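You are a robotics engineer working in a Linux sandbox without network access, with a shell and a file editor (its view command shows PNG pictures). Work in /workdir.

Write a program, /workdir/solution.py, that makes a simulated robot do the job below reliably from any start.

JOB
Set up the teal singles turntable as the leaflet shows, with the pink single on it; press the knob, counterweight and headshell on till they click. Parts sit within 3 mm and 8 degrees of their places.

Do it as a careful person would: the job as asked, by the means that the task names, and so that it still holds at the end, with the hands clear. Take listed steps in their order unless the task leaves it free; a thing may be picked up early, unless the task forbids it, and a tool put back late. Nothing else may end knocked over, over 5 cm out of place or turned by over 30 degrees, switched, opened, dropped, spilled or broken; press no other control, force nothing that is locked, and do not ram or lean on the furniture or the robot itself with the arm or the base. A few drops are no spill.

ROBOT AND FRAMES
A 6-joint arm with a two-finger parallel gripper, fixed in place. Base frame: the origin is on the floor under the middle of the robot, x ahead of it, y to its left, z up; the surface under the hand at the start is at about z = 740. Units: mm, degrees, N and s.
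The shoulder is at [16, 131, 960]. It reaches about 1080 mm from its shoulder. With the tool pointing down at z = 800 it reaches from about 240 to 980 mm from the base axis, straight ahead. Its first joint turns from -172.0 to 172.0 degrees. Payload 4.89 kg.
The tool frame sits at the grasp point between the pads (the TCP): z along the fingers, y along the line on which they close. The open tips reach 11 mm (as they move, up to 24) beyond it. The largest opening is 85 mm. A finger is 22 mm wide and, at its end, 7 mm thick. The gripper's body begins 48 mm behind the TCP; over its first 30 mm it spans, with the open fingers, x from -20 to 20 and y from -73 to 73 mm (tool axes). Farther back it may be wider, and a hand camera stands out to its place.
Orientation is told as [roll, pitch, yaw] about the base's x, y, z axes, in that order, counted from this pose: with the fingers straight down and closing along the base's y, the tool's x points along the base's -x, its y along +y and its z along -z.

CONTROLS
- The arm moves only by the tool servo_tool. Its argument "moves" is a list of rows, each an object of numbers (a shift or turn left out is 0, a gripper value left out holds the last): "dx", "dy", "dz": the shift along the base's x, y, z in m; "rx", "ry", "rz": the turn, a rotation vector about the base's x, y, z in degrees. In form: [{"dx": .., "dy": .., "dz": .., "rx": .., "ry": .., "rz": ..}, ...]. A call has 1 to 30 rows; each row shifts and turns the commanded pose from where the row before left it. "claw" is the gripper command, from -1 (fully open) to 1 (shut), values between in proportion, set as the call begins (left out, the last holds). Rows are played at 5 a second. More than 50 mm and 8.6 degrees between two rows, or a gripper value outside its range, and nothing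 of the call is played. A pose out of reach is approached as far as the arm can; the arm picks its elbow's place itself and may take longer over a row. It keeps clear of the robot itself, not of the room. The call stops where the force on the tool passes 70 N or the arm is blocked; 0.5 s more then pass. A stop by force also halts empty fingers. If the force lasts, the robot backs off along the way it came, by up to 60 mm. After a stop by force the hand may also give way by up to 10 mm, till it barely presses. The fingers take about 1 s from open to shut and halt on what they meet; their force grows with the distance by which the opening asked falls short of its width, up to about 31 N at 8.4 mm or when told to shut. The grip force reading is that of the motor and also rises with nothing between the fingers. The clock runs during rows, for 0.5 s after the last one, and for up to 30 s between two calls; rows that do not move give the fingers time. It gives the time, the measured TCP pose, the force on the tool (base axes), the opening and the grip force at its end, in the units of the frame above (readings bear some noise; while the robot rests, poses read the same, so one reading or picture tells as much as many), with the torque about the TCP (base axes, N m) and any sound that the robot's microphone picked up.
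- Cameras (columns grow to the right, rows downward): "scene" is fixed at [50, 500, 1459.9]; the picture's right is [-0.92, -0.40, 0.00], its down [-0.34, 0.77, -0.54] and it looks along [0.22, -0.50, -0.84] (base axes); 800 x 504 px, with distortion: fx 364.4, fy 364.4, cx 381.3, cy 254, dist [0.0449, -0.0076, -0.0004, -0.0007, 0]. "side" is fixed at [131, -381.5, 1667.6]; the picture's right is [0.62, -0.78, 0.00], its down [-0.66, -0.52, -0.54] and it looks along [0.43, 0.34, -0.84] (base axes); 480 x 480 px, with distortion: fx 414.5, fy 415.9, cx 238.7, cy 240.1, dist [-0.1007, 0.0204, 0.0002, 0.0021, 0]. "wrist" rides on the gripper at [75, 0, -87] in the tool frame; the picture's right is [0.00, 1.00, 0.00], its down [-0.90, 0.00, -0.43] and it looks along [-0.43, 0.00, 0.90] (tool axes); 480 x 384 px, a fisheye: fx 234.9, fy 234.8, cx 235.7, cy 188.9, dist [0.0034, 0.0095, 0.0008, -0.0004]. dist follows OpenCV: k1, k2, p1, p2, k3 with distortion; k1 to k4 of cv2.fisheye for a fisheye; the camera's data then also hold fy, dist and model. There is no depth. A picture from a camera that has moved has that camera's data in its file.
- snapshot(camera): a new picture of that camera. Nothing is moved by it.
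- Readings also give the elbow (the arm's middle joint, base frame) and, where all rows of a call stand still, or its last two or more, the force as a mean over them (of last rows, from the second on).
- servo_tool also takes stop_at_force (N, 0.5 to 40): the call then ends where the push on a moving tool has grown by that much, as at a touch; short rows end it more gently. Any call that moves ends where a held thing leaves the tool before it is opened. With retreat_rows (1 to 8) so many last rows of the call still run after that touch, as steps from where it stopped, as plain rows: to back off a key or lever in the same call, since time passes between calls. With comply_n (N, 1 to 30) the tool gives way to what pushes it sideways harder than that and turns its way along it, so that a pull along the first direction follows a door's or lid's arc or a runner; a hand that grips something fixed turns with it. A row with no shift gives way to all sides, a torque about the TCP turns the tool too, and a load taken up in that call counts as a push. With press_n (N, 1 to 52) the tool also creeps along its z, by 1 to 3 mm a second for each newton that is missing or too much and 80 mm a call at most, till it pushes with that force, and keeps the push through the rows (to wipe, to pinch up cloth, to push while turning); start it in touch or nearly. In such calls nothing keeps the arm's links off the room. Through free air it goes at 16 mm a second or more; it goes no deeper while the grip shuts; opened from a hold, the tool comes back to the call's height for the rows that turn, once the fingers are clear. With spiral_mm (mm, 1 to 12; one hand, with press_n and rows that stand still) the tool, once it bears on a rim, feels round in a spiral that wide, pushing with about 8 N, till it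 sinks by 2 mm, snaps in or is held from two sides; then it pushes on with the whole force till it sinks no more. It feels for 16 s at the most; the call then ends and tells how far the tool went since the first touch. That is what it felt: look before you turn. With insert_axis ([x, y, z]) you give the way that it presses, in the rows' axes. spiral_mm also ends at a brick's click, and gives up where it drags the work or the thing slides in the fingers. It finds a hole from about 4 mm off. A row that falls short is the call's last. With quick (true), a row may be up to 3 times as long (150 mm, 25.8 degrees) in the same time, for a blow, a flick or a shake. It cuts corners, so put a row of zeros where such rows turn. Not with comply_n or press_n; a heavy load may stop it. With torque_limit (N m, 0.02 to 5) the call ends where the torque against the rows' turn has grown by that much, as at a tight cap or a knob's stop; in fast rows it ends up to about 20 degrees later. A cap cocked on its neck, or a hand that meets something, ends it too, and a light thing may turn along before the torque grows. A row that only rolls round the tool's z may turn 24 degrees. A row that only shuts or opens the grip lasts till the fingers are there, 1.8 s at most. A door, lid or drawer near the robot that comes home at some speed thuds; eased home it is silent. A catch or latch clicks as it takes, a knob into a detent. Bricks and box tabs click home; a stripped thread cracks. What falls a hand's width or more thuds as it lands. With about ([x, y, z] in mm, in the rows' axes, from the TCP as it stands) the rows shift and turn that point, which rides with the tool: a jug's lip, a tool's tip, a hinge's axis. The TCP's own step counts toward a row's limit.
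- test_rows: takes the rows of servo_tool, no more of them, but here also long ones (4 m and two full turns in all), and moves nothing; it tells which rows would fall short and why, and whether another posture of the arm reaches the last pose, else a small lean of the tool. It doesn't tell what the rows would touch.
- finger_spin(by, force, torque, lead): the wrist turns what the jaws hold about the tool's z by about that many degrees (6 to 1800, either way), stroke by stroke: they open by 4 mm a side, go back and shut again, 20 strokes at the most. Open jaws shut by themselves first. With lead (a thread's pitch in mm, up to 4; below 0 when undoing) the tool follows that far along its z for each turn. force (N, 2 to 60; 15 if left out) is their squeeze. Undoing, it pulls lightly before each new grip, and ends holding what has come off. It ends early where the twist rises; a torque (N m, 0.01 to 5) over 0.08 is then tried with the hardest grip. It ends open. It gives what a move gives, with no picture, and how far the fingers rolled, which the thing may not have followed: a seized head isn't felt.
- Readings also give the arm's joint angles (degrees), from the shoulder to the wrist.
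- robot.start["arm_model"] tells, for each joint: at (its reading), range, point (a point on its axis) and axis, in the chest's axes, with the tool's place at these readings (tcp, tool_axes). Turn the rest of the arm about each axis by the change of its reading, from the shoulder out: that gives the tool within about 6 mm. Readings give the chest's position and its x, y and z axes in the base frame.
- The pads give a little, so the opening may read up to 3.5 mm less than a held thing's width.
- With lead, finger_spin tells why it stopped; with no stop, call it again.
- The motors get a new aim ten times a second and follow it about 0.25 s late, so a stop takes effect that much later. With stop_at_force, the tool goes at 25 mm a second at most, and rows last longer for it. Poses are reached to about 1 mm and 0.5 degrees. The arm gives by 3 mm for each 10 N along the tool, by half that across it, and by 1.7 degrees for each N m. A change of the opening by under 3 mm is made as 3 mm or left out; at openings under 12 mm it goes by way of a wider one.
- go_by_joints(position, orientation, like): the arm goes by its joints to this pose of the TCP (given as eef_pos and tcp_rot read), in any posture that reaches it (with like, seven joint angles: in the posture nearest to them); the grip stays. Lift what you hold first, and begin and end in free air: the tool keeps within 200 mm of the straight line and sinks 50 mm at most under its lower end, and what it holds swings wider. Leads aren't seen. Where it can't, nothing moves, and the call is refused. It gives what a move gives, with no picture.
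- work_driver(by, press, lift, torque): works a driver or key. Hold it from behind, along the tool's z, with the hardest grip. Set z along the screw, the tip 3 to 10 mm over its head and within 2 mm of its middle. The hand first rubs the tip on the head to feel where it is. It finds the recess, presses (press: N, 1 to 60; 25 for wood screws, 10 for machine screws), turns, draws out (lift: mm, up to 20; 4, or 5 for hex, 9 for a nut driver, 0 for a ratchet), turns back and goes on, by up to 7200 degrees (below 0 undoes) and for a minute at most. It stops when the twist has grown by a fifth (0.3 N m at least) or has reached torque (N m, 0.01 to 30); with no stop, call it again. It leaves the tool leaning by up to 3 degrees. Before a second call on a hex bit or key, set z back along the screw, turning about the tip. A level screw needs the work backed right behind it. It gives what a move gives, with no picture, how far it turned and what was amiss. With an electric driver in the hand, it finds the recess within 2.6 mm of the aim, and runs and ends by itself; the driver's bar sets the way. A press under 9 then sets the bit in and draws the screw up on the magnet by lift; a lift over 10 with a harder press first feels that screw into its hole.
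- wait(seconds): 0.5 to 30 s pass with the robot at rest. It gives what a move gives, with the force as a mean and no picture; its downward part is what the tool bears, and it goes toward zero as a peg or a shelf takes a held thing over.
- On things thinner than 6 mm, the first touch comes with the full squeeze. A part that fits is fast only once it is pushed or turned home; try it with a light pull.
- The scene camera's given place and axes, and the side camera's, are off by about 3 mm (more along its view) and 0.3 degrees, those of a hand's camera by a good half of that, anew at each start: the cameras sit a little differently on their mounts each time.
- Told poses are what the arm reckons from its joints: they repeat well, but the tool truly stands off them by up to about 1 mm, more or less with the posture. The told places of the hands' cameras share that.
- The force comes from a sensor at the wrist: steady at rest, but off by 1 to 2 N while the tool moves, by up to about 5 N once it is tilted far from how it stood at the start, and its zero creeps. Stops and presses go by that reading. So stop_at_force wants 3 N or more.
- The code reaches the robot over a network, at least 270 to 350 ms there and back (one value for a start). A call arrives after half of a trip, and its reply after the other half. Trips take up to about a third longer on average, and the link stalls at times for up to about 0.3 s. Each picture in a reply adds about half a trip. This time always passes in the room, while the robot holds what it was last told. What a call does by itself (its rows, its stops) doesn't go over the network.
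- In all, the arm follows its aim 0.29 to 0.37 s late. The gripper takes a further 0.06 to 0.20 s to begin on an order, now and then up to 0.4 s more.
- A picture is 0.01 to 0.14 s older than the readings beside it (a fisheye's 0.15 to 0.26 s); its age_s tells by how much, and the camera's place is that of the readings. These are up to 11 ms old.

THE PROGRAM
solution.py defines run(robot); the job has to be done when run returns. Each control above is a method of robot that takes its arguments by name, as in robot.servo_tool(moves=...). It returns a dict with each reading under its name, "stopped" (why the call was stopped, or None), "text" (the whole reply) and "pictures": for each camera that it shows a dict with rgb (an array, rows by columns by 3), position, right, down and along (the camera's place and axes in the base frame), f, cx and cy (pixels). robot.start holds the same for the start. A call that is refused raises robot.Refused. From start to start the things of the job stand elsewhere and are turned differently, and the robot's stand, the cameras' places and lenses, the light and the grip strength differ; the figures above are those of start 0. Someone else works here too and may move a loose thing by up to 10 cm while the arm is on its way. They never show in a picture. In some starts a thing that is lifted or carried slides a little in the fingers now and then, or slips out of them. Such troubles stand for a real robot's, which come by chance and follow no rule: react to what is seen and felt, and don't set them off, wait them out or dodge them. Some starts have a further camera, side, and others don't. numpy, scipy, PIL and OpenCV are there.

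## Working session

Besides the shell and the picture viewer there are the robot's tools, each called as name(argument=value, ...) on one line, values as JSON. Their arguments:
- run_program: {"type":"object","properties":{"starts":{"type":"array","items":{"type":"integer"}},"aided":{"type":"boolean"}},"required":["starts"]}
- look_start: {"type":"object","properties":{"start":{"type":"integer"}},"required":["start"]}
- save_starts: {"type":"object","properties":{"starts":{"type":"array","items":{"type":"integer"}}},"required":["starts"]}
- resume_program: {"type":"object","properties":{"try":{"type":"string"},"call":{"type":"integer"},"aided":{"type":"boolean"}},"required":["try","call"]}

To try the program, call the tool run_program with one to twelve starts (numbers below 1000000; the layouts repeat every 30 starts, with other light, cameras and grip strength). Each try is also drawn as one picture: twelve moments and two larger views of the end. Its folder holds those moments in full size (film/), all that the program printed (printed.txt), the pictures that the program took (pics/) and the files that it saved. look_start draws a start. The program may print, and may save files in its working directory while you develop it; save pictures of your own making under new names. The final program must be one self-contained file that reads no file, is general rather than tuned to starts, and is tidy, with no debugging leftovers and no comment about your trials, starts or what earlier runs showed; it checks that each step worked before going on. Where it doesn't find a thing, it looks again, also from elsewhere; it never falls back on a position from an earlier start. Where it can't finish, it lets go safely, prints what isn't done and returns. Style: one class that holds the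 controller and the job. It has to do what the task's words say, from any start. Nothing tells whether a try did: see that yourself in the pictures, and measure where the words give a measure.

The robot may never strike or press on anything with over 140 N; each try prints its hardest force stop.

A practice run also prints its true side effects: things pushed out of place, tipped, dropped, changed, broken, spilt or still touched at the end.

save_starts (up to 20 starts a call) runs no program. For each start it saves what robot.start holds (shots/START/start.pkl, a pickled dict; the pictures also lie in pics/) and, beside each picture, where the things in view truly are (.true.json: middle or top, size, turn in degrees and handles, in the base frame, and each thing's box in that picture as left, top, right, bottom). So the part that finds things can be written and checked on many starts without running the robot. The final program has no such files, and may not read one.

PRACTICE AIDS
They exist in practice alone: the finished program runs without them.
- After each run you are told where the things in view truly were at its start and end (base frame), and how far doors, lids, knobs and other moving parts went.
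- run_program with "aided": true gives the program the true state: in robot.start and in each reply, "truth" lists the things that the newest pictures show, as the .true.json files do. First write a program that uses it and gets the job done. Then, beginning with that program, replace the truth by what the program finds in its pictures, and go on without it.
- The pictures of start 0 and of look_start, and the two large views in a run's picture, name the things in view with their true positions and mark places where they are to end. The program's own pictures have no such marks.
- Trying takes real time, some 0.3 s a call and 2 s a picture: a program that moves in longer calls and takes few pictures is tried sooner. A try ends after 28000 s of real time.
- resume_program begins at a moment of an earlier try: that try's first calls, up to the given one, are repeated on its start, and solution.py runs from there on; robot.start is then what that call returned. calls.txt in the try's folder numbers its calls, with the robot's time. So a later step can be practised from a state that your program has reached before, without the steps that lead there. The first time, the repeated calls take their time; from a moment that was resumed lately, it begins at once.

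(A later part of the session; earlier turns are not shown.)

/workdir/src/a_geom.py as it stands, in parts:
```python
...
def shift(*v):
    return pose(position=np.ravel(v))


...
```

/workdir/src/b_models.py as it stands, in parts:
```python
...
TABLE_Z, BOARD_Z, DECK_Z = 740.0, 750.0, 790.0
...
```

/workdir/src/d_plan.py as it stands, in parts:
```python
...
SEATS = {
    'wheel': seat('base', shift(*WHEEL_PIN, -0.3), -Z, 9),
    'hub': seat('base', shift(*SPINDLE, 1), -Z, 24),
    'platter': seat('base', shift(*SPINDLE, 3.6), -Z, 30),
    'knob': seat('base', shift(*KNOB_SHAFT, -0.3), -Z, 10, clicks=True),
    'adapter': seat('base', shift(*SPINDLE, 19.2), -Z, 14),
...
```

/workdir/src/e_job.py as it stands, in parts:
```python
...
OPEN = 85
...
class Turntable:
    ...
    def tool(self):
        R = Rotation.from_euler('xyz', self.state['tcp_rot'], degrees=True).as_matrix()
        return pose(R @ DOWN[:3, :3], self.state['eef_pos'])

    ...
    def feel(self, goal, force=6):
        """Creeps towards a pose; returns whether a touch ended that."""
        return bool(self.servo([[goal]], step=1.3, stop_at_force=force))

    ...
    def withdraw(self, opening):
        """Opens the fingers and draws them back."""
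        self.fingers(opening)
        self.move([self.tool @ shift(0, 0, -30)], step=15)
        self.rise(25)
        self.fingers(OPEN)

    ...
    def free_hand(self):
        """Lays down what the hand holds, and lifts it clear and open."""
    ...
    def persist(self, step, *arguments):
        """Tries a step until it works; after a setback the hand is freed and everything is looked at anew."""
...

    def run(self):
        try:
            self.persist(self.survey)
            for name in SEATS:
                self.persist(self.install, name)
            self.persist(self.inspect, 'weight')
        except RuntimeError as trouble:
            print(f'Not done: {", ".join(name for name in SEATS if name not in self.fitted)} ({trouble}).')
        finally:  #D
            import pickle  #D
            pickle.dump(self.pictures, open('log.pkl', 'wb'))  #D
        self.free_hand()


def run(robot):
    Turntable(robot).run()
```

```bash
cd /workdir && cat src/a_geom.py src/b_models.py
```

```text
"""Assembles the teal singles turntable from its loose parts, in the leaflet's order.

Every part has a small solid model. The models are fitted to the hand camera's pictures, grips are
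planned against them, and each fit is made by feel and then checked by eye. Units: mm, degrees, N.
"""
from functools import lru_cache
from itertools import product
from types import SimpleNamespace

import cv2
import numpy as np
from scipy.ndimage import minimum_filter1d
from scipy.spatial.transform import Rotation

X, Y, Z = np.eye(3)


# ---------------------------------------------------------------- poses (4 x 4 matrices)

def unit(v):
    v = np.asarray(v, float)
    return v / np.maximum(np.linalg.norm(v, axis=-1, keepdims=True), 1e-9)


def pose(rotation=np.eye(3), position=(0, 0, 0)):
    T = np.eye(4)
    T[:3, :3], T[:3, 3] = rotation, position
    return T


def shift(*v):
    return pose(position=np.ravel(v))


def turn(axis, degrees):
    return pose(Rotation.from_rotvec(np.asarray(axis, float) * degrees, degrees=True).as_matrix())


def inverse(T):
    return pose(T[:3, :3].T, -T[:3, :3].T @ T[:3, 3])


def apply(T, points):
    return np.asarray(points, float) @ T[:3, :3].T + T[:3, 3]


def apply_each(poses, points):
    return points @ poses[:, :3, :3].transpose(0, 2, 1) + poses[:, None, :3, 3]


def rotation_vector(R):
    return Rotation.from_matrix(R).as_rotvec(degrees=True)


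def angle_between(a, b):
    return float(np.degrees(np.arccos(np.clip(unit(a) @ unit(b), -1, 1))))


def heading(v):
    return float(np.degrees(np.arctan2(v[1], v[0])))


def wrap(degrees):
    return (degrees + 180) % 360 - 180


def swing(a, b):
    """The shortest turn that takes direction a to direction b."""
    axis = np.cross(a, b)
    if np.linalg.norm(axis) < 1e-8:
        axis = np.cross(a, X if abs(unit(a)[0]) < 0.9 else Y)
    return turn(unit(axis), angle_between(a, b))


def about(point, T):
    return shift(point) @ T @ shift(-np.asarray(point))


def blend(A, B, t):
    R = turn(rotation_vector(B[:3, :3] @ A[:3, :3].T), t)[:3, :3] @ A[:3, :3]
    return pose(R, A[:3, 3] + t * (B[:3, 3] - A[:3, 3]))


def apart(A, B):
    """Distance and angle between two poses."""
    return (float(np.linalg.norm(A[:3, 3] - B[:3, 3])),
            float(np.linalg.norm(rotation_vector(A[:3, :3] @ B[:3, :3].T))))


# ---------------------------------------------------------------- solid models

ALONG_Y = turn(X, -90)


def rod(radius, low, high, at=(0, 0), tone=None, top=None, frame=np.eye(4), drawn=True):
    """A cylinder or cone along the z of frame; drawn tells whether its edges show in pictures."""
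    return rimmed(SimpleNamespace(round=True, T=frame @ shift(*at, (low + high) / 2), tone=tone, drawn=drawn,
                                  half=np.array([radius, radius, (high - low) / 2]), top=top or radius))


def block(x, y, z, tone=None, frame=np.eye(4), drawn=True):
    span = np.array([x, y, z], float)
    return rimmed(SimpleNamespace(round=False, T=frame @ shift(span.mean(1)), tone=tone, drawn=drawn,
                                  half=(span[:, 1] - span[:, 0]) / 2))


def ring(radius, z, at=(0, 0), frame=np.eye(4)):
    """Points and tangents of a circular edge."""
    a = np.linspace(0, 2 * np.pi, int(np.clip(radius * 3, 12, 72)), endpoint=False)
    points = np.c_[at[0] + radius * np.cos(a), at[1] + radius * np.sin(a), np.full_like(a, z)]
    return np.c_[apply(frame, points), np.c_[-np.sin(a), np.cos(a), 0 * a] @ frame[:3, :3].T]


def line(a, b):
    """Points and tangents of a straight edge."""
    a, b = np.array(a, float), np.array(b, float)
    n = int(np.clip(np.linalg.norm(b - a) / 2.5, 2, 24))
    t = (np.arange(n)[:, None] + 0.5) / n
    return np.c_[a + t * (b - a), np.tile(unit(b - a), (n, 1))]


def rimmed(s):
    """Adds its edges to a solid: points with tangents, and the points alone as its rim."""
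    if s.round:
        edges = [ring(s.half[0], -s.half[2], frame=s.T), ring(s.top, s.half[2], frame=s.T)]
    else:
        corners = [np.array([x, y, z]) for x in (-1, 1) for y in (-1, 1) for z in (-1, 1)]
        edges = [line(apply(s.T, c * s.half), apply(s.T, (c + 2 * axis) * s.half))
                 for c in corners for axis in np.eye(3) if c @ axis < 0]
    s.edges = np.vstack(edges)
    s.rim = s.edges[:, :3] if s.round else np.vstack([s.edges[:, :3], apply(s.T, corners * s.half)])
    return s


def reframed(T, s, **changes):
    return rimmed(SimpleNamespace(**{**vars(s), 'T': T @ s.T, **changes}))


def solid_skin(s, spacing):
    """Points on a solid's surface with their normals, about spacing apart."""
    def steps(half):
        n = max(1, int(round(2 * half / spacing)))
        return (np.arange(n) + 0.5) * 2 * half / n - half
    rows = []
    for k in ([2] if s.round else range(3)):
        i, j = (k + 1) % 3, (k + 2) % 3
        u, v = (g.ravel() for g in np.meshgrid(steps(s.half[i]), steps(s.half[j])))
        for side in (-1, 1):
            face = np.zeros((len(u), 6))
            face[:, i], face[:, j], face[:, k], face[:, 3 + k] = u, v, side * s.half[k], side
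            rows.append(face[np.hypot(u, v) < (s.top if side > 0 else s.half[0])] if s.round else face)
    if s.round:
        for z in steps(s.half[2]):
            r = np.interp(z, [-s.half[2], s.half[2]], [s.half[0], s.top])
            a = steps(np.pi * r) / r
            rows.append(np.c_[r * np.cos(a), r * np.sin(a), 0 * a + z, np.cos(a), np.sin(a), 0 * a])
    rows = np.vstack(rows)
    return np.c_[apply(s.T, rows[:, :3]), rows[:, 3:] @ s.T[:3, :3].T]


def pack(placed):
    """Stacks (pose, solid) pairs for distance and sight tests."""
    T = np.array([inverse(P @ s.T) for P, s in placed]).reshape(-1, 4, 4)
    return SimpleNamespace(R=T[:, :3, :3], t=T[:, :3, 3],
                           half=np.array([s.half for _, s in placed]).reshape(-1, 3),
                           core=np.array([min(s.half[0], s.top) if s.round else 0 for _, s in placed]),
                           round=np.array([s.round for _, s in placed], bool))


def local_points(solids, points):
    return np.asarray(points, float).reshape(-1, 3) @ solids.R.transpose(0, 2, 1) + solids.t[:, None]


def distances(solids, points):
    """Signed distances from each solid to each point."""
    x, y, z = np.abs(solids.R @ np.asarray(points, float).reshape(-1, 3).T + solids.t[..., None]).transpose(1, 0, 2)
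    r = solids.round
    x[r], y[r] = np.sqrt(x[r] ** 2 + y[r] ** 2), -1e3
    x, y, z = (v - half[:, None] for v, half in zip((x, y, z), solids.half.T))
    return np.sqrt(x.clip(0) ** 2 + y.clip(0) ** 2 + z.clip(0) ** 2) + np.maximum(np.maximum(x, y), z).clip(None, 0)


def distance(solids, points):
    return distances(solids, points).min(0, initial=1e3)


def hidden(solids, points, eye, grow=-0.3):
    """Which points a solid hides from the eye."""
    p = local_points(solids, points)
    d = local_points(solids, eye) - p + 1e-9
    half = solids.half[:, None] + grow
    a, b = (-half - p) / d, (half - p) / d
    enter, leave = np.minimum(a, b).max(2), np.maximum(a, b).min(2)
    dd, pd = (d[..., :2] ** 2).sum(2), (p[..., :2] * d[..., :2]).sum(2)
    root = pd ** 2 - dd * ((p[..., :2] ** 2).sum(2) - (solids.core[:, None] + grow) ** 2)
    width = np.sqrt(np.maximum(root, 0))
    r = solids.round[:, None]
    enter = np.where(r, np.maximum(enter, (-pd - width) / dd), enter)
    leave = np.where(r, np.minimum(leave, (-pd + width) / dd), leave)
    return ((enter < leave) & (leave > 0) & (enter < 1)).any(0)


def model(*solids, symmetric=False, heart=None, radius=None, telling=None):
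    """A thing's solids with its edges, its outermost points, and its skin with the tone of each point.

    It is spotted by a blob of its telling tones around its heart; left out, these are its first solid's.
    """
    body = pack([(np.eye(4), s) for s in solids])
    hull = np.vstack([s.rim for s in solids])
    size = float(np.linalg.norm(np.ptp(hull, axis=0)))
    palette = list(dict.fromkeys(s.tone for s in solids if s.tone))
    skins = [(solid_skin(s, max(2.0, size / 45)), palette.index(s.tone)) for s in solids if s.tone]
    skin, tones = np.vstack([k for k, _ in skins]), np.concatenate([[t] * len(k) for k, t in skins])
    outside = distance(body, skin[:, :3] + 0.02 * skin[:, 3:]) > 0
    bulk = [s for i, s in enumerate(solids) if distances(body, s.rim)[:i].max(1).min(initial=1) > 0.2]
    return SimpleNamespace(solids=solids, bulk=bulk, body=body, hull=hull, size=size, symmetric=symmetric, palette=palette,
                           edges=np.vstack([s.edges for s in solids if s.drawn]), skin=skin[outside],
                           tones=tones[outside], middle=(hull.min(0) + hull.max(0)) / 2,
                           telling=[palette.index(tone) for tone in telling or palette[:1]],
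                           heart=solids[0].T[:3, 3] if heart is None else np.array(heart, float),
                           radius=radius or solids[0].half[0])


# ---------------------------------------------------------------- the things of the job

TABLE_Z, BOARD_Z, DECK_Z = 740.0, 750.0, 790.0
SPINDLE, WHEEL_PIN, KNOB_SHAFT, POST, REST = (-40, 0), (-40, 55), (58, -86), (95, 50), (95, -30)
TUBE_Z = 31.5
ON_TUBE = dict(at=(0, -TUBE_Z), frame=ALONG_Y)

FITTINGS = [rod(10, 0, 0.6, SPINDLE, 'gold'), rod(3.9, 0, 0.65, SPINDLE, 'black'), rod(2.25, 0, 8.6, (-40, 36.5), 'gold'),
            rod(2.8, 0, 8.5, WHEEL_PIN), rod(2.9, 0, 9.2, KNOB_SHAFT),
            rod(12.8, 0, 11, POST, 'black'), rod(5, 11, 34, POST), rod(3.7, 0, 33, REST, 'black'),
            *[block(x, (-33, -27), z, 'black', drawn=False)
              for x, z in (((86, 104), (33, 37)), ((84, 89), (37, 48)), ((101, 106), (37, 48)))]]

MODELS = {
    'deck': model(*FITTINGS),
    'board': model(
        block((-170, 170), (-420, 420), (-10, 0), 'felt'),
        *[block(*span, 'wood', drawn=False) for span in (
            ((-105, -65), (335, 375), (0, 28)), ((-78, -58), (-329, -321), (0, 28)),
            ((-141, -136), (-214, -196), (0, 2.5)), ((-120, -115), (-214, -196), (0, 2.5)))],
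        *[rod(*size, 'wood', drawn=False) for size in (
            (36, 0, 45, (62, -300)), (17.5, 45, 50, (62, -300)), (4, 0, 16, (-68, -245)))], heart=(0, 0, 0), radius=250),
    'base': model(block((-140, 140), (-110, 110), (-40, 0), 'teal'), *FITTINGS, heart=(0, 0, 0), radius=110),
    'hub': model(rod(24.7, 0, 9, tone='gold'), rod(3.4, 9, 30, tone='steel'), rod(3.4, 30, 32.5, top=1.5),
                 rod(3.9, -23.2, 0, tone='steel'), symmetric=True),
    'wheel': model(rod(15, 0.2, 9.8, tone='black'), rod(11.2, 0.15, 9.85, tone='gold'), rod(3.3, 0.1, 9.9),
                   symmetric=True, radius=12, telling=['gold']),
    'platter': model(rod(75, 0, 16, tone='black'), rod(75.05, 0.5, 15, tone='steel', drawn=False),
                     rod(61.1, 15, 16.05, tone='steel'), rod(3.5, 15, 16.1, tone='black'),
                     rod(15.7, 15, 16.1, (43, 0)), rod(15.7, 15, 16.1, (-43, 0)), telling=['black', 'steel']),
    'adapter': model(rod(18.7, 0, 8, tone='orange'), rod(18.7, 8, 13.1, tone='orange', top=14),
                     rod(3.4, -0.05, 13.15), symmetric=True),
    'knob': model(rod(10.8, 0.1, 15.9, tone='cream'), rod(3.5, 0.05, 1, tone='shade'), symmetric=True),
    'tonearm': model(rod(10.5, 0, 39.7, tone='black'), rod(6, 10, 20, tone='black', **ON_TUBE),
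                     rod(3.8, 20, 40.4, tone='steel', **ON_TUBE), rod(3.7, -104, -10, tone='steel', **ON_TUBE),
                     block((-5.2, 5.2), (-115.6, -104), (TUBE_Z - 5.2, TUBE_Z + 5.1), 'black')),
    'headshell': model(block((-7.9, 7.9), (-35.7, -8), (1, 3.9), 'black'),
                       block((-7.7, 7.7), (-33.3, -9.2), (-11.7, 1), 'red'),
                       block((-5.9, 5.9), (-8, 0), (-4.8, 4.6), 'black'),
                       block((-2.5, 2.5), (0, 7), (-2.3, 2.7), 'steel'),
                       heart=(0, -18, -3), radius=11, telling=['black', 'red']),
    'weight': model(rod(12.8, -9, 9, tone='steel'), rod(5.7, -9.05, 9.05), symmetric=True),
    'single': model(rod(87.5, 0, 2, tone='pink'), rod(44.8, -0.05, 2.05, tone='cream'), rod(19, -0.1, 2.1),
                    symmetric=True, telling=['pink', 'cream']),
}
LEAFLET = block((0, 400), (-420, 420), (-20, 320), frame=shift(186, 0, -10) @ turn(Y, 29.5))
CLUTTER = block((-10, 400), (560, 1000), (-10, 140))
TABLE = block((150, 1500), (-1200, 1500), (TABLE_Z - 100, TABLE_Z))


# ---------------------------------------------------------------- the hand and the arm

DOWN = pose(np.diag([-1.0, 1, -1]))
HAND_CAMERA = shift(75.2, 0, -88.1) @ turn(Y, -25.5) @ turn(Z, 90)


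def tip_reach(gap):
    """How far the finger tips stand beyond the TCP at an opening."""
    return float(np.sqrt(57.5 ** 2 - (gap / 2 - 5.7) ** 2) - 33)


def finger_solids(gap):
    tip, y = tip_reach(gap), gap / 2
    solids = []
    for side in (np.eye(4), turn(Z, 180)):
        solids += [block((-11, 11), (y, y + 7.5), (tip - 38, tip), frame=side),
                   block((-8, 8), (y + 7, y + 13), (tip - 38, tip - 14), frame=side),
                   block((-14, 14), (y + 1, y + 15), (tip - 52, tip - 36), frame=side)]
        for width, a, b in ((12, (y + 12, tip - 47), (y + 25.5, tip - 52)),
                            (12, (y + 25.5, tip - 51), (56.5 + gap * 0.07, -63.5 - gap * 0.27)),
                            (19.5, (y + 7.5, tip - 44.5), (13.2, -77.5))):
            run = np.array([0, b[0] - a[0], b[1] - a[1]])
            solids.append(block((-width, width), (-6, 6), (-5, np.linalg.norm(run) + 5),
                                frame=side @ shift(0, *a) @ swing(Z, run)))
    return solids


PALM = [block((-32, 32), (-38, 38), (-100, -62)), rod(44, -190, -95), block((-62, -38), (-20, 20), (-135, -92)),
        block((-17, 17), (-17, 17), (-28, 2), frame=HAND_CAMERA), block((40, 80), (-8, 8), (-135, -100))]


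@lru_cache(None)
def hand(gap):
    """The hand at an opening (whole mm): its solids, points all over it, and the outermost of these."""
    solids = finger_solids(gap)
    points = [s.rim for s in solids[:2] + solids[6:8]]
    points += [solid_skin(s, 5 if i % 6 == 0 else 9)[:, :3] for i, s in enumerate(solids)]
    points += [s.rim[::-3] for s in solids + PALM] + [solid_skin(s, 20)[:, :3] for s in PALM]
    points = np.vstack(points)
    _, keep = np.unique(np.round(points / np.where(points[:, 2:] > -10, 2.5, 9)), axis=0, return_index=True)
    ways = np.array([(x, y, z) for x in (-3, -1, 1, 3) for y in (-3, -1, 1, 3) for z in (0.2, 2, 30)])
    return SimpleNamespace(solids=solids + PALM[:2], points=points[keep],
                           corners=points[np.unique((points @ ways.T).argmax(0))])


SHOULDER = np.array([60.0, 0, 960])
UPPER_ARM, FOREARM, SIDESTEP, WRIST, TOOL = 425.0, 392.0, 134.0, 100.0, 242.0
JOINT_RANGE = np.array([[-168, 168], [-93, 110], [3, 162], [-62, 269], [-165, 165], [-171, 171]])


def arm_pose(joints):
    """The tool's pose at six joint angles, and the centres of the wrist's housings."""
    q1, q2, q3, q4, q5, q6 = np.radians(joints)
    out, left = np.array([np.cos(q1), np.sin(q1), 0]), np.array([-np.sin(q1), np.cos(q1), 0])
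    elbow = SHOULDER + UPPER_ARM * (np.sin(q2) * out + np.cos(q2) * Z)
    wrist = elbow + FOREARM * (np.sin(q2 + q3) * out + np.cos(q2 + q3) * Z)
    link = np.cos(q2 + q3 - q4) * out - np.sin(q2 + q3 - q4) * Z
    z = np.cos(q5) * left + np.sin(q5) * np.cross(left, link)
    x = -np.cos(q6) * link - np.sin(q6) * np.cross(z, link)
    knuckle = wrist + SIDESTEP * left + WRIST * link
    housings = np.array([wrist, wrist + SIDESTEP / 2 * left, wrist + SIDESTEP * left, knuckle, knuckle - 20 * z])
    return pose(np.c_[x, np.cross(z, x), z], knuckle + TOOL * z), housings


def arm_joints(T, wrist=1, slack=0):
    """Joint angles for a tool pose with the wrist bent the usual way (1) or flipped (-1).

    None if the pose is out of reach, or more than slack degrees into the margin kept at the joints' ends.
    """
    x, z = T[:3, 0], T[:3, 2]
    knuckle = T[:3, 3] - TOOL * z - SHOULDER
    if np.hypot(*knuckle[:2]) < 260:
        return None
    q1 = np.arctan2(knuckle[1], knuckle[0]) - np.arcsin(SIDESTEP / np.hypot(*knuckle[:2]))
    out, left = np.array([np.cos(q1), np.sin(q1), 0]), np.array([-np.sin(q1), np.cos(q1), 0])
    link = wrist * unit(np.cross(z, left))
    ahead, up = (knuckle - WRIST * link) @ np.c_[out, Z]
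    cosine = (ahead ** 2 + up ** 2 - UPPER_ARM ** 2 - FOREARM ** 2) / (2 * UPPER_ARM * FOREARM)
    if abs(cosine) > 1:
        return None
    q3 = np.arccos(cosine)
    q2 = np.arctan2(ahead, up) - np.arctan2(FOREARM * np.sin(q3), UPPER_ARM + FOREARM * cosine)
    joints = np.degrees([q1, q2, q3, q2 + q3 - np.arctan2(-link[2], link @ out),
                         wrist * np.arccos(np.clip(z @ left, -1, 1)), np.arctan2(-x @ np.cross(z, link), -x @ link)])
    joints[3] = wrap(joints[3] - 100) + 100
    within = (joints >= JOINT_RANGE[:, 0] - slack).all() and (joints <= JOINT_RANGE[:, 1] + slack).all()
    return joints if within and abs(joints[4]) > 12 - slack else None


def tool_at(position, yaw=0.0, pitch=0.0):
    """The tool pointing down, leant away from its camera by pitch and then turned by yaw."""
    return shift(position) @ turn(Z, yaw) @ turn(Y, -pitch) @ DOWN
```

```bash
cd /workdir && cat src/c_vision.py
```

```text
# ---------------------------------------------------------------- pictures

# Lightness, warmth and tint of each surface against the table's colour: means, then spreads.
TONES = {
    'table': ((0.03, 0, 0), (0.16, 0.018, 0.015)),
    'felt': ((-0.33, 0.157, 0.005), (0.16, 0.025, 0.017)),
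    'wood': ((-0.2, 0.25, 0.01), (0.27, 0.06, 0.025)),
    'cream': ((0.05, 0.075, -0.012), (0.18, 0.027, 0.017)),
    'steel': ((-0.05, 0, 0.003), (0.17, 0.05, 0.022)),
    'black': ((-1.1, 0, 0.005), (0.25, 0.045, 0.032)),
    'shade': ((-0.85, 0.12, 0), (0.25, 0.08, 0.04)),
    'gold': ((-0.45, 0.83, -0.24), (0.22, 0.2, 0.08)),
    'orange': ((-0.45, 0.8, 0.13), (0.2, 0.15, 0.07)),
    'red': ((-0.95, 0.45, 0.58), (0.2, 0.15, 0.2)),
    'pink': ((-0.13, 0.04, 0.7), (0.16, 0.06, 0.15)),
    'teal': ((-0.22, -0.15, -0.33), (0.18, 0.05, 0.08)),
}
WIDE, NARROW = (10, 8, 6, 4, 3, 2, 2, 1.5), (4, 3, 2, 2, 1.5, 1.5)
AXES = [Z] + [(turn(Z, yaw) @ turn(Y, tilt))[:3, 2] for tilt, step in ((35, 60), (90, 30))
              for yaw in range(0, 6 * step, step)]
LEVEL = np.diag([0, 0, 1e4, 1e5, 1e5, 0])
TO_TONE = np.float32([[1 / 3, 1 / 3, 1 / 3], [0.5, 0.366, -0.866], [0.866, -1.366, 0.5]])


def table_colour(rgb):
    """The colour of the bright, plain surface that fills most of a picture taken from high above."""
    pixels = cv2.resize(rgb[10:220, 30:450], None, fx=0.25, fy=0.25, interpolation=cv2.INTER_AREA).reshape(-1, 3) + 1.0
    pixels = pixels[(pixels.max(1) < 252) & (pixels.max(1) < 1.3 * pixels.min(1))]
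    return np.median(pixels[pixels.sum(1) >= np.percentile(pixels.sum(1), 60)], 0).astype(np.float32)


def felt_cast(view, board):
    """The factor on each colour by which the felt in a view differs from its known tone."""
    shape = MODELS['board']
    uv, shown = to_pixels(view, apply(board, shape.skin[shape.skin[:, 5] > 0.5, :3]))
    miss = sample(view.colour, uv[shown]) - TONES['felt'][0]
    miss = np.median(miss[(np.abs(miss) < (0.4, 0.07, 0.07)).all(1)], 0) * (0, 1.1, 1.1)
    return np.exp(np.linalg.solve(TO_TONE, miss)).astype(np.float32)


def exposed(rgb, white):
    """The table's colour at this picture's exposure, judged by whatever table, felt or deck it shows."""
    colour = np.log(cv2.resize(rgb[10:300, 100:380], (56, 58), interpolation=cv2.INTER_AREA) / white + 0.05) @ TO_TONE.T
    levels = [np.zeros(1)]
    for name, lit in (('table', 0.05), ('felt', -0.33), ('teal', -0.23)):
        mean, spread = TONES[name]
        like = (np.abs(colour[..., 1:] - mean[1:]) < 2 * np.array(spread[1:])).all(-1)
        levels.append(colour[like & (colour[..., 0] > np.percentile(colour[..., 0], 90) - 0.7), 0] - lit)
    return white * np.float32(np.exp(np.median(np.concatenate(levels))))


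def make_view(picture, mount, white, tool, gap):
    """Prepares a picture of the hand camera; mount is the correction to its told place."""
    rgb = picture['rgb'].astype(np.float32)
    rgb /= exposed(rgb, white)
    u, _, v = np.linalg.svd(np.array([picture['right'], picture['down'], picture['along']], float).T)
    told = pose(u @ v, picture['position'])
    lab = cv2.GaussianBlur(cv2.cvtColor(np.clip(0.72 * rgb, 0, 1), cv2.COLOR_RGB2Lab), (0, 0), 0.6)
    lab *= np.float32([1, 1.5, 1.5])
    colour = np.log(cv2.GaussianBlur(rgb, (0, 0), 0.7) + 0.05) @ TO_TONE.T
    small = np.clip(cv2.resize(colour, None, fx=0.25, fy=0.25, interpolation=cv2.INTER_AREA) * (50, 200, 200) + 150, 0, 255)
    around = (cv2.medianBlur(small.round().astype(np.uint8), 35) - np.float32(150)) / np.float32([50, 200, 200])
    view = SimpleNamespace(told=told, T=told @ mount, dist=picture['dist'], size=np.array(rgb.shape[1::-1]),
                           focal=np.array([picture['f'], picture['fy']]), centre=np.array([picture['cx'], picture['cy']]),
                           across=cv2.Scharr(lab, -1, 1, 0) / 32, downward=cv2.Scharr(lab, -1, 0, 1) / 32,
                           colour=colour, around=cv2.resize(around, rgb.shape[1::-1]), likelihoods={},
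                           hand=[(tool, s) for s in hand(round(gap)).solids])
    view.clear = 1 - cover(view, view.hand, 4).astype(np.float32)
    return view


def to_pixels(view, points):
    """Projects base-frame points into a fisheye view; also returns which of them it shows."""
    q = (np.asarray(points, float) - view.T[:3, 3]) @ view.T[:3, :3]
    r = np.maximum(np.sqrt(q[..., 0] ** 2 + q[..., 1] ** 2), 1e-9)
    theta = np.arctan2(r, q[..., 2])
    t2, k = np.minimum(theta * theta, 2), view.dist
    scale = theta * (1 + t2 * (k[0] + t2 * (k[1] + t2 * (k[2] + t2 * k[3])))) / r
    u, v = (q[..., i] * scale * view.focal[i] + view.centre[i] for i in (0, 1))
    return np.stack([u, v], -1), (theta < 1.08) & (u > 4) & (v > 4) & (u < view.size[0] - 5) & (v < view.size[1] - 5)


def sample(image, uv):
    """An image's values at pixel places of any shape."""
    n = uv.size // 2
    places = np.zeros(((n // 256 + 1) * 256, 2), np.float32)
    places[:n] = uv.reshape(-1, 2)
    values = cv2.remap(image, places.reshape(-1, 256, 2), None, cv2.INTER_LINEAR, borderMode=cv2.BORDER_REPLICATE)
    return values.reshape(len(places), -1)[:n].reshape(uv.shape[:-1] + image.shape[2:])


def cover(view, placed, grow):
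    """The pixels that (pose, solid) pairs cover, widened by grow."""
    mask = np.zeros(view.size[::-1], np.uint8)
    for T, solid in placed:
        uv = to_pixels(view, apply(T, solid.rim))[0]
        cv2.fillConvexPoly(mask, cv2.convexHull(uv.round().astype(np.int32)), 1)
    return cv2.dilate(mask, np.ones((2 * grow + 1,) * 2, np.uint8)) > 0


def likelihood(view, tone):
    """How well each pixel's colour suits a tone; the tone None is the colour of its wider surroundings."""
    if tone not in view.likelihoods:
        mean, spread = TONES[tone] if tone else (view.around, (0.16, 0.022, 0.018))
        miss = (view.colour - np.float32(mean)) / np.float32(spread)
        miss[..., 0] = np.maximum(miss[..., 0], -0.45 * miss[..., 0])
        misfit = cv2.transform(miss ** 2, np.ones((1, 3)))
        view.likelihoods[tone] = -4.5 * np.log1p(misfit / 6) - np.float32(np.log(np.prod(spread)))
    return view.likelihoods[tone]


def scene_for(name, view, where, held=False):
    """A view set up for seeking one thing among the known others: what hides it, and the odds of its tones."""
    shape = MODELS[name]
    others = [(T, s) for other, T in where.items() if other != name for s in MODELS[other].solids]
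    bare = np.ones(view.size[::-1], np.uint8)
    if 'board' in where and name != 'board':
        corners = apply(where['board'], [(-164, -414, 0), (164, -414, 0), (164, 414, 0), (-164, 414, 0)])
        edge = np.vstack([line(corners[i - 1], corners[i])[:, :3] for i in range(4)])
        cv2.fillPoly(bare, [to_pixels(view, edge)[0].round().astype(np.int32)], 0)
    ground = np.where(bare > 0, likelihood(view, 'table'), np.float32(0)).clip(2)
    if shape.radius < 50:
        ground = np.maximum(ground, likelihood(view, None))
    for tone in {s.tone for _, s in others} - {None}:
        mask = cover(view, [(T, s) for T, s in others if s.tone == tone or (tone, s.tone) == ('wood', 'felt')], 2)
        if mask.any():
            ground = np.where(mask, np.maximum(ground, likelihood(view, tone)), ground)
    clear = np.ones_like(view.clear) if held else view.clear
    own = np.stack([likelihood(view, tone) for tone in shape.palette])
    least = np.float32([[[-2 - np.log(np.prod(TONES[tone][1]))]] for tone in shape.palette])
    odds = np.clip((own - ground) / 2.5, np.clip((own - least) / 2 - 0.25, -1, -0.25), 1)
    odds = np.maximum(odds - (own.max(0) - own) / 3, -1) * clear
    return SimpleNamespace(**{**vars(view), 'clear': clear}, odds=odds, blockers=pack(others + view.hand * held))


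# ---------------------------------------------------------------- fitting models to pictures

def outline(shape, T, view):
    """The edge points of a thing at T that a view shows: places, pixels and normals in the picture."""
    eye = apply(inverse(T), view.T[:3, 3])
    rows = [shape.edges]
    for s in shape.solids:
        if s.round and s.drawn and s.half[2] > 1.4:
            e = (eye - s.T[:3, 3]) @ s.T[:3, :3]
            slope = (s.top - s.half[0]) / (2 * s.half[2])
            cosine = ((s.top + s.half[0]) / 2 + slope * e[2]) / max(np.hypot(e[0], e[1]), 1e-6)
            for side in (-1, 1) if abs(cosine) < 1 else ():
                a = np.arctan2(e[1], e[0]) + side * np.arccos(cosine)
                out = np.array([np.cos(a), np.sin(a), 0])
                rows.append(line(*apply(s.T, [out * s.half[0] - s.half[2] * Z, out * s.top + s.half[2] * Z])))
    rows = np.vstack(rows)
    rows = rows[~hidden(shape.body, rows[:, :3], eye)]
    points = apply(T, rows[:, :3])
    uv, shown = to_pixels(view, points)
    tangent = to_pixels(view, points + 0.2 * rows[:, 3:] @ T[:3, :3].T)[0] - uv
    shown &= (sample(view.clear, uv) > 0.99) & ~hidden(view.blockers, points + 1.5 * unit(view.T[:3, 3] - points),
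                                                       view.T[:3, 3], 0)
    return points[shown], uv[shown], unit(tangent[shown]) @ np.array([[0, 1], [-1, 0]])


def find_edges(view, uv, normal, reach):
    """Searches along each normal for a colour edge; returns its offset in pixels and its strength."""
    step = 0.5 if reach < 4 else 1.0
    offsets = np.arange(-reach - step, reach + 1.5 * step, step)
    places = uv[:, None] + offsets[None, :, None] * normal[:, None]
    dx, dy, nx, ny = sample(view.across, places), sample(view.downward, places), normal[:, None, :1], normal[:, None, 1:]
    square, along = np.linalg.norm(dx * nx + dy * ny, axis=2), np.linalg.norm(dx * ny - dy * nx, axis=2)
    inner = square[:, 1:-1]
    strength = np.maximum(inner - 0.7 * along[:, 1:-1] - 0.5, 0) * ((inner >= square[:, :-2]) & (inner >= square[:, 2:]))
    strength = strength / (strength + 2.5)
    best = np.argmax(strength * np.exp(-(offsets[1:-1] / reach) ** 2), 1)
    i = np.arange(len(uv))
    a, b, c = square[i, best], square[i, best + 1], square[i, best + 2]
    return offsets[best + 1] + step * np.clip(0.5 * (a - c) / np.minimum(a - 2 * b + c, -1e-6), -1, 1), strength[i, best]


def edge_equations(shape, T, view, reach, pivot):
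    """How each edge's offset answers to a shift of the thing and a turn about pivot; offsets; weights."""
    points, uv, normal = outline(shape, T, view)
    offset, strength = find_edges(view, uv, normal, reach)
    pull = ((to_pixels(view, points[:, None] + 0.1 * np.eye(3))[0] - uv[:, None]) * normal[:, None]).sum(2) / 0.1
    weight = strength / (1 + (offset / (0.3 * reach)) ** 2)
    return np.c_[pull, np.radians(np.cross(points - pivot, pull))], offset, weight


def moved(T, step, pivot):
    return shift(step[:3]) @ about(pivot, turn(step[3:], 1)) @ T


def fit(shape, T, views, reaches=NARROW, prior=None):
    """Refines a thing's pose on its edges. prior is (pose, 6 x 6 stiffness of shift and turn)."""
    for reach in reaches:
        pivot = apply(T, shape.middle)
        H, g = np.diag([0.3] * 3 + [0.03] * 3), np.zeros(6)
        for view in views:
            J, offset, weight = edge_equations(shape, T, view, reach, pivot)
            H, g = H + (J.T * weight) @ J, g + (J.T * weight) @ offset
        if prior is not None:
            P, stiffness = prior
            H = H + stiffness
            g = g + stiffness @ np.r_[apply(P, shape.middle) - pivot, rotation_vector(P[:3, :3] @ T[:3, :3].T)]
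        T = moved(T, np.linalg.solve(H, g), pivot)
    return T


def edge_marks(shape, T, view):
    """For each edge point in sight, how well the picture has an edge just there."""
    offset, strength = find_edges(view, *outline(shape, T, view)[1:], 2)
    return strength * np.exp(-(offset / 0.9) ** 2)


def support(shape, T, view):
    """How far a view bears a pose out: the share of the thing in sight, and how well tones and edges agree."""
    points, eye = apply(T, shape.skin[:, :3]), view.T[:3, 3]
    towards = unit(eye - points)
    facing = (towards * (shape.skin[:, 3:] @ T[:3, :3].T)).sum(1).clip(0)
    facing *= ~hidden(shape.body, shape.skin[:, :3], apply(inverse(T), eye))
    uv, shown = to_pixels(view, points)
    shown &= (facing > 0) & (sample(view.clear, uv) > 0.99)
    shown[shown] = ~hidden(view.blockers, (points + 1.5 * towards)[shown], eye, 0)
    u, v = uv[shown].round().astype(int).T
    area = facing[shown].sum()
    tones = facing[shown] @ view.odds[shape.tones[shown], v, u]
    edges = edge_marks(shape, T, view)
    return SimpleNamespace(share=area / max(facing.sum(), 1), tones=tones / max(area, 1), edges=edges.sum() / (len(edges) + 1),
                           score=2 * (tones - 0.15 * area) / len(points) + 3 * (edges - 0.2).sum() / (len(shape.edges) + 20))


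def tone_scores(shape, poses, views, count=220):
    """A quick score by tones alone, for many poses at once."""
    pick = np.random.default_rng(0).permutation(len(shape.skin))[:count]
    turned = poses[:, :3, :3].transpose(0, 2, 1)
    points, normals = shape.skin[pick, :3] @ turned + poses[:, None, :3, 3], shape.skin[pick, 3:] @ turned
    total = np.zeros(len(poses))
    for view in views:
        facing = (normals @ unit(view.T[:3, 3] - points[:, 0])[..., None])[..., 0].clip(0)
        uv, shown = to_pixels(view, points)
        uv = (uv * shown[..., None] + 0.5).astype(int)
        total += (view.odds[shape.tones[pick], uv[..., 1], uv[..., 0]] * facing * shown).sum(1)
    lowest = points[..., 2].min(1)
    afloat = np.abs(lowest[:, None] - (TABLE_Z, BOARD_Z + 1, DECK_Z + 4)).min(1)
    return 4 * total / len(pick) - len(views) * (0.04 * (afloat - 2).clip(0, 6) + 0.1 * (TABLE_Z - 1 - lowest).clip(0))


def climb(shape, poses, views, free, rounds=8, tries=24):
    """Improves each pose by random steps that shrink; free weighs the three shifts and the three turns."""
    rng = np.random.default_rng(1)
    arms = np.sqrt((np.cross((shape.hull - shape.heart)[:, None], np.eye(3)) ** 2).sum(2).mean(0))
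    scale = (2.5 + shape.radius / 10) * np.r_[1, 1, 1, np.degrees(1.3 / arms)] * free
    for k in range(rounds):
        steps = rng.normal(size=(len(poses) * tries, 6)) * scale * 0.8 ** k * (rng.random((len(poses) * tries, 6)) < 0.5)
        steps[::tries] = 0
        trials = np.repeat(poses, tries, 0)
        turned = trials[:, :3, :3] @ Rotation.from_rotvec(steps[:, 3:], degrees=True).as_matrix()
        trials[:, :3, 3] += steps[:, :3] + (trials[:, :3, :3] - turned) @ shape.heart
        trials[:, :3, :3] = turned
        scores = tone_scores(shape, trials, views).reshape(-1, tries)
        poses = trials[scores.argmax(1) + tries * np.arange(len(poses))]
    return poses, scores.max(1)


def lying(shape, poses, floor):
    """The poses moved up or down to touch a level floor."""
    poses = poses.copy()
    poses[:, 2, 3] = floor - (poses[:, 2, :3] @ shape.hull.T).min(1)
    return poses


def settled(shape, T, solids):
    """The pose lowered from a little above until the thing meets the table or one of the solids."""
    T = shift(0, 0, 12) @ T
    for _ in range(5):
        points = apply(T, shape.hull[::3])
        T = shift(0, 0, -min(distance(solids, points).min(), points[:, 2].min() - TABLE_Z)) @ T
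    return T


def differ(shape, A, B):
    """How far two poses of a thing are apart, in mm and degrees, its symmetry aside."""
    gap = float(np.linalg.norm(apply(A, shape.heart) - apply(B, shape.heart)))
    return gap, angle_between(A[:3, 2], B[:3, 2]) if shape.symmetric else apart(A, B)[1]


def distinct(shape, poses, scores, count):
    kept = []
    for T in poses[np.argsort(-scores)[:150]]:
        if len(kept) < count and all(max(np.divide(differ(shape, T, other), (12, 20))) > 1 for other in kept):
            kept.append(T)
    return np.array(kept)


def spots(shape, views, centre, half, heights, barred, count):
    """The places in a region, within reach and outside the barred solids, that look most like a thing in all views."""
    xs, ys = (np.arange(c - h, c + h, max(3, shape.radius / 6)) for c, h in zip(centre, half))
    grid = np.stack(np.meshgrid(xs, ys, heights), -1).reshape(-1, 3)
    grid = grid[(distance(barred, grid) > 0) & (np.hypot(*grid.T[:2]) < 1100)]
    total, seen = np.zeros(len(grid)), np.full(len(grid), 1.0)
    for view in views:
        scale = min(0.5, 1.2 * max(view.T[2, 3] - heights[0], 80) / view.focal[0] * 4 / shape.radius)
        blur = 0.55 * scale * shape.radius * view.focal[0] / (1.2 * max(view.T[2, 3] - heights[0], 80))
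        small = cv2.resize(view.odds[shape.telling].max(0).clip(0), None, fx=scale, fy=scale, interpolation=cv2.INTER_AREA)
        uv, shown = to_pixels(view, grid)
        blob = cv2.GaussianBlur(small, (0, 0), blur) - 0.8 * cv2.GaussianBlur(small, (0, 0), 3 * blur)
        shown = shown * sample(view.clear, uv)
        total += shown * sample(blob, (uv + 0.5) * scale - 0.5)
        seen += shown
    merit, found = total / seen, []
    for _ in range(count):
        found.append(grid[merit.argmax()])
        merit[np.linalg.norm((grid - found[-1])[:, :2], axis=1) < 2.2 * shape.radius] = -9
    return found


@lru_cache(None)
def attitudes(name):
    """The ways a thing may lie, as poses with its heart at the origin."""
    rolls = {'base': [0], 'single': (0, 8, 16, 24), 'platter': (-16, 0, 16)}.get(
        name, range(0, 181, 30) if MODELS[name].symmetric else range(0, 360, 45))
    pitches = {'tonearm': (-12, -5, 0, 6, 13, 19), 'platter': (-16, 0, 16)}.get(name, [0])
    leans = np.array([turn(X, pitch) @ turn(Y, roll) @ shift(-MODELS[name].heart) for roll in rolls for pitch in pitches])
    return np.vstack([turn(Z, yaw) @ leans for yaw in range(0, 360, 6 if name == 'tonearm' else 15)])


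def twins(name):
    """Turns of a thing after which it may look much the same."""
    shape = MODELS[name]
    if name == 'tonearm':
        return [about(TUBE_Z * Z, turn(Y, roll)) for roll in range(30, 360, 30)]
    axes = [Z] if name == 'base' else [] if shape.radius > 50 else [X] if shape.symmetric else [X, Y, Z]
    return [about(shape.heart, turn(axis, 180)) for axis in axes]


def steadied(shape, found, near, views):
    """Prefers lying flat, or on the side, to a slight lean that the views don't insist on."""
    axis = found.T[:3, 2]
    upright = abs(axis[2]) > 0.7
    steady = Z * np.sign(axis[2]) if upright else unit(axis * (1, 1, 0))
    if angle_between(axis, steady) > 12 or not (upright or shape.symmetric):
        return found
    T = about(apply(found.T, shape.middle), swing(axis, steady)) @ found.T
    locked = np.eye(3)[:2] if upright else np.cross(Z, steady)[None]
    stiffness = np.zeros((6, 6))
    stiffness[3:, 3:] = 1e4 * locked.T @ locked
    flat = judged(shape, fit(shape, T, near, prior=(T, stiffness)), views)
    return flat if flat.score > found.score - 0.1 * abs(found.score) else found


def seek(name, views, places):
    """The best pose of a thing near each of the places, with its support; the best of them comes first."""
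    shape, level = MODELS[name], name == 'base'
    small = shape.radius < 50

    def polished(T, reaches=NARROW):
        return judged(shape, fit(shape, T, near, reaches, (T, LEVEL) if level else None), views)

    results = []
    for place in places:
        near = [view for view in views if to_pixels(view, place)[1]] or views
        poses = shift(place) @ attitudes(name)
        poses = np.vstack([poses] + [lying(shape, poses, floor) for floor in (TABLE_Z, BOARD_Z, DECK_Z)
                                     if small and -5 < place[2] - floor < 40])
        poses = distinct(shape, poses, tone_scores(shape, poses, near, 110), 6 if shape.symmetric else 14)
        poses, scores = climb(shape, poses, near, (1, 1, not level, not level, not level, 1))
        if results and scores.max() < 0.1 * len(near):
            continue
        starts = list(distinct(shape, poses, scores, 2 if level or small and shape.symmetric else 5))
        if small and shape.symmetric:
            middle = shift(apply(starts[0], shape.middle))
            starts += [settled(shape, middle @ swing(Z, axis) @ shift(-shape.middle), near[0].blockers) for axis in AXES]
        rough = sorted((polished(T, (5, 4, 3) if small else WIDE) for T in starts), key=lambda f: -f.score)[:3]
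        best = max((polished(f.T) for f in rough), key=lambda f: f.score)
        for _ in range(2):
            best = max([polished(best.T @ twin) for twin in twins(name)] + [polished(best.T)], key=lambda f: f.score)
        results.append(steadied(shape, best, near, views))
    return sorted(results, key=lambda f: -f.score)


def judged(shape, T, views):
    marks = [support(shape, T, view) for view in views]
    share = sum(m.share for m in marks) + 0.2
    return SimpleNamespace(T=T, marks=marks, score=sum(m.score for m in marks),
                           tones=sum(m.share * m.tones for m in marks) / share,
                           edges=sum(m.share * m.edges for m in marks) / share)


def find_board(view):
    """The pose of the felt board in a view from high above, with its support."""
    view = scene_for('board', view, {})
    felt = view.odds[0].clip(0) - (likelihood(view, 'table') > 6) * view.clear
    cell, best = 5, (-np.inf, None)
    grid = np.stack(np.meshgrid(np.arange(-90, 91), np.arange(-160, 161), [0]), -1)[:, :, 0] * cell
    for yaw in range(-20, 21, 4):
        frame = shift(760, 0, BOARD_Z) @ turn(Z, yaw)
        uv, shown = to_pixels(view, apply(frame, grid))
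        merit = cv2.blur(sample(felt, uv) * shown, (340 // cell + 1, 840 // cell + 1), borderType=cv2.BORDER_CONSTANT)
        best = max(best, (merit.max(), frame @ shift(grid.reshape(-1, 3)[merit.argmax()])), key=lambda b: b[0])
    return judged(MODELS['board'], fit(MODELS['board'], best[1], [view], WIDE, (best[1], LEVEL)), [view])


def calibrate(things, mount):
    """The hand camera's mount that best suits several level things, each (shape, pose, views), and their poses."""
    poses, n = [T for _, T, _ in things], 6 * len(things)
    firmness = np.diag([0.3] * 3 + [3] * 3)
    for reach in (5, 4, 3, 2, 2, 1.5, 1.5):
        H, g = np.eye(n + 6) * 0.01, np.zeros(n + 6)
        H[n:, n:] += firmness
        g[n:] = -firmness @ np.r_[mount[:3, 3], rotation_vector(mount[:3, :3])]
        for k, (shape, start, views) in enumerate(things):
            pivot, own = apply(poses[k], shape.middle), np.arange(6 * k, 6 * k + 6)
            H[np.ix_(own, own)] += np.diag([0, 0, 10, 1e4, 1e4, 0])
            g[own[2]] += 10 * (start[2, 3] - poses[k][2, 3])
            for view in views:
                view.T = view.told @ mount
                J, offset, weight = edge_equations(shape, poses[k], view, reach, pivot)
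                lever = np.radians(np.cross(pivot - view.T[:3, 3], J[:, :3]))
                J = np.c_[J, -J[:, :3] @ view.T[:3, :3], -(J[:, 3:] + lever) @ view.T[:3, :3]]
                both = np.r_[own, n:n + 6]
                H[np.ix_(both, both)] += (J.T * weight) @ J
                g[both] += (J.T * weight) @ offset
        steps = np.linalg.solve(H, g).reshape(-1, 6)
        poses = [moved(T, step, apply(T, thing[0].middle)) for T, step, thing in zip(poses, steps, things)]
        mount = mount @ moved(np.eye(4), steps[-1], np.zeros(3))
    return mount, poses
```

```bash
cd /workdir && python - <<'E'
p='src/e_job.py'; s=open(p).read()
old=s[s.index("    def run(self):\n        try:"):s.index("\n\ndef run(robot):")]
new='''    def give_up(self, trouble):
        """Tells what isn't done, lays down what the hand holds and leaves it open."""
        missing = [name for name in SEATS if name not in self.fitted]
        print(f'Not done: {", ".join(missing) or "the last check"} ({trouble}).')
        for _ in range(3):
            with suppress(RuntimeError):
                return self.free_hand()
        with suppress(RuntimeError):
            self.feel(shift((TABLE_Z - self.tool[2, 3]) * Z) @ self.tool, 4)
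            self.withdraw(OPEN)

    def run(self):
        try:
            self.persist(self.survey)
            for name in SEATS:
                self.persist(self.install, name)
            self.persist(self.inspect, 'weight')
            self.persist(self.free_hand)
        except RuntimeError as trouble:
            self.give_up(trouble)
        finally:  #D
            import pickle  #D
            pickle.dump(self.pictures, open('log.pkl', 'wb'))  #D
'''
s=s.replace(old,new); open(p,'w').write(s)
p='src/a_geom.py'; s=open(p).read()
s=s.replace("from functools import lru_cache","from contextlib import suppress\nfrom functools import lru_cache"); open(p,'w').write(s)
E
python build.py spill; cat lg.py
```

```text
1823 lines
"""lg.py RUNGLOB [all] -> notable log lines"""
import sys,glob,re
for d in sorted(glob.glob('/workdir/runs/'+sys.argv[1])):
    try: L=open(d+'/log.txt').read().splitlines()
    except Exception: print(d,'no log'); continue
    done=[l.split()[2] for l in L if ' == ' in l and l.endswith('True')]
    print('##',d.split('/')[-1],L[-1].split()[0],'s; last:',L[-1][:70])
    for l in L:
        if len(sys.argv)>2 or re.search(r'!!|SPILL|lost|missed|flip|spiral|put down|nudge|thud|stopped|slid|annulus',l): print('   ',l[:170])
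```

run_program(starts=[93], aided=true)

```text
start 93: the program ran to its end; ended at 1782 s after 799 calls; force stops 0; side effects: none; picture: runs/018_start93/film.png
truly, at the start (base frame, mm): singles turntable middle [738.0, -84.0, 794.0], turned 91.0 degrees; spindle hub middle [675.0, 305.0, 782.0], turned -90.0 degrees; drive wheel middle [570.0, 214.0, 745.0], turned -174.0 degrees; small platter middle [820.0, 235.0, 758.0], turned -82.0 degrees; centre adapter middle [646.0, 180.0, 756.0], turned -179.0 degrees; pink vinyl single middle [822.0, -350.0, 796.0], turned -90.0 degrees; short tonearm middle [692.0, -337.0, 770.0], turned 0.0 degrees; red headshell middle [630.0, -354.0, 758.0], turned -10.0 degrees; tonearm counterweight middle [632.0, -255.0, 763.0], turned 0.0 degrees; cream speed knob middle [566.0, -322.0, 748.0], turned 94.0 degrees
truly, at the end (base frame, mm): singles turntable middle [738.0, -84.0, 794.0], turned 91.0 degrees; spindle hub middle [739.0, -124.0, 796.0], turned -124.0 degrees; drive wheel middle [684.0, -124.0, 795.0], turned 118.0 degrees; small platter middle [739.0, -124.0, 802.0], turned -89.0 degrees; centre adapter middle [738.0, -124.0, 816.0], turned 158.0 degrees; pink vinyl single middle [738.0, -124.0, 811.0], turned -105.0 degrees; short tonearm middle [729.0, 11.0, 822.0], turned 90.0 degrees; red headshell middle [818.0, 11.0, 829.0], turned 90.0 degrees; tonearm counterweight middle [658.0, 10.0, 833.0], turned -89.0 degrees; cream speed knob middle [823.0, -25.0, 798.0], turned -171.0 degrees; beige felt board middle [760.0, -50.0, 770.0], turned -90.0 degrees; turntable leaflet middle [1053.0, -48.0, 873.0], turned -88.0 degrees
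```

```bash
cd /workdir; python lg.py '018*'; cat runs/018*/printed.txt
```

```text
## 018_start93 1774 s; last: 1774   refit weight p256 by [-0.2  0.1 -0. ] [-0.   0.  -0.2] t-0.03 e
    96 SPILL wheel 14 20 [673. -21. 851.]
    98 !! spilled
    241 SPILL hub 4 24 [700. 250. 818.]
    242 !! spilled
    395 SPILL platter 6 20 [818. 126. 813.]
    397 !! spilled
    534 SPILL knob 5 22 [ 628. -285.  795.]
    536 !! spilled
    688 SPILL adapter 11 18 [721.  -2. 843.]
    690 !! spilled
    834 SPILL tonearm 11 28 [ 708. -175.  829.]
    836 !! spilled
    1039 !! the tonearm was not found
    1191 put down tonearm [725. 137. 760.]
    1337 SPILL headshell 12 28 [ 738. -245.  824.]
    1339 !! spilled
    1492 SPILL weight 2 28 [ 632. -245.  824.]
    1494 !! spilled
    1639 SPILL single 5 14 [ 807. -271.  864.]
    1640 !! spilled
```

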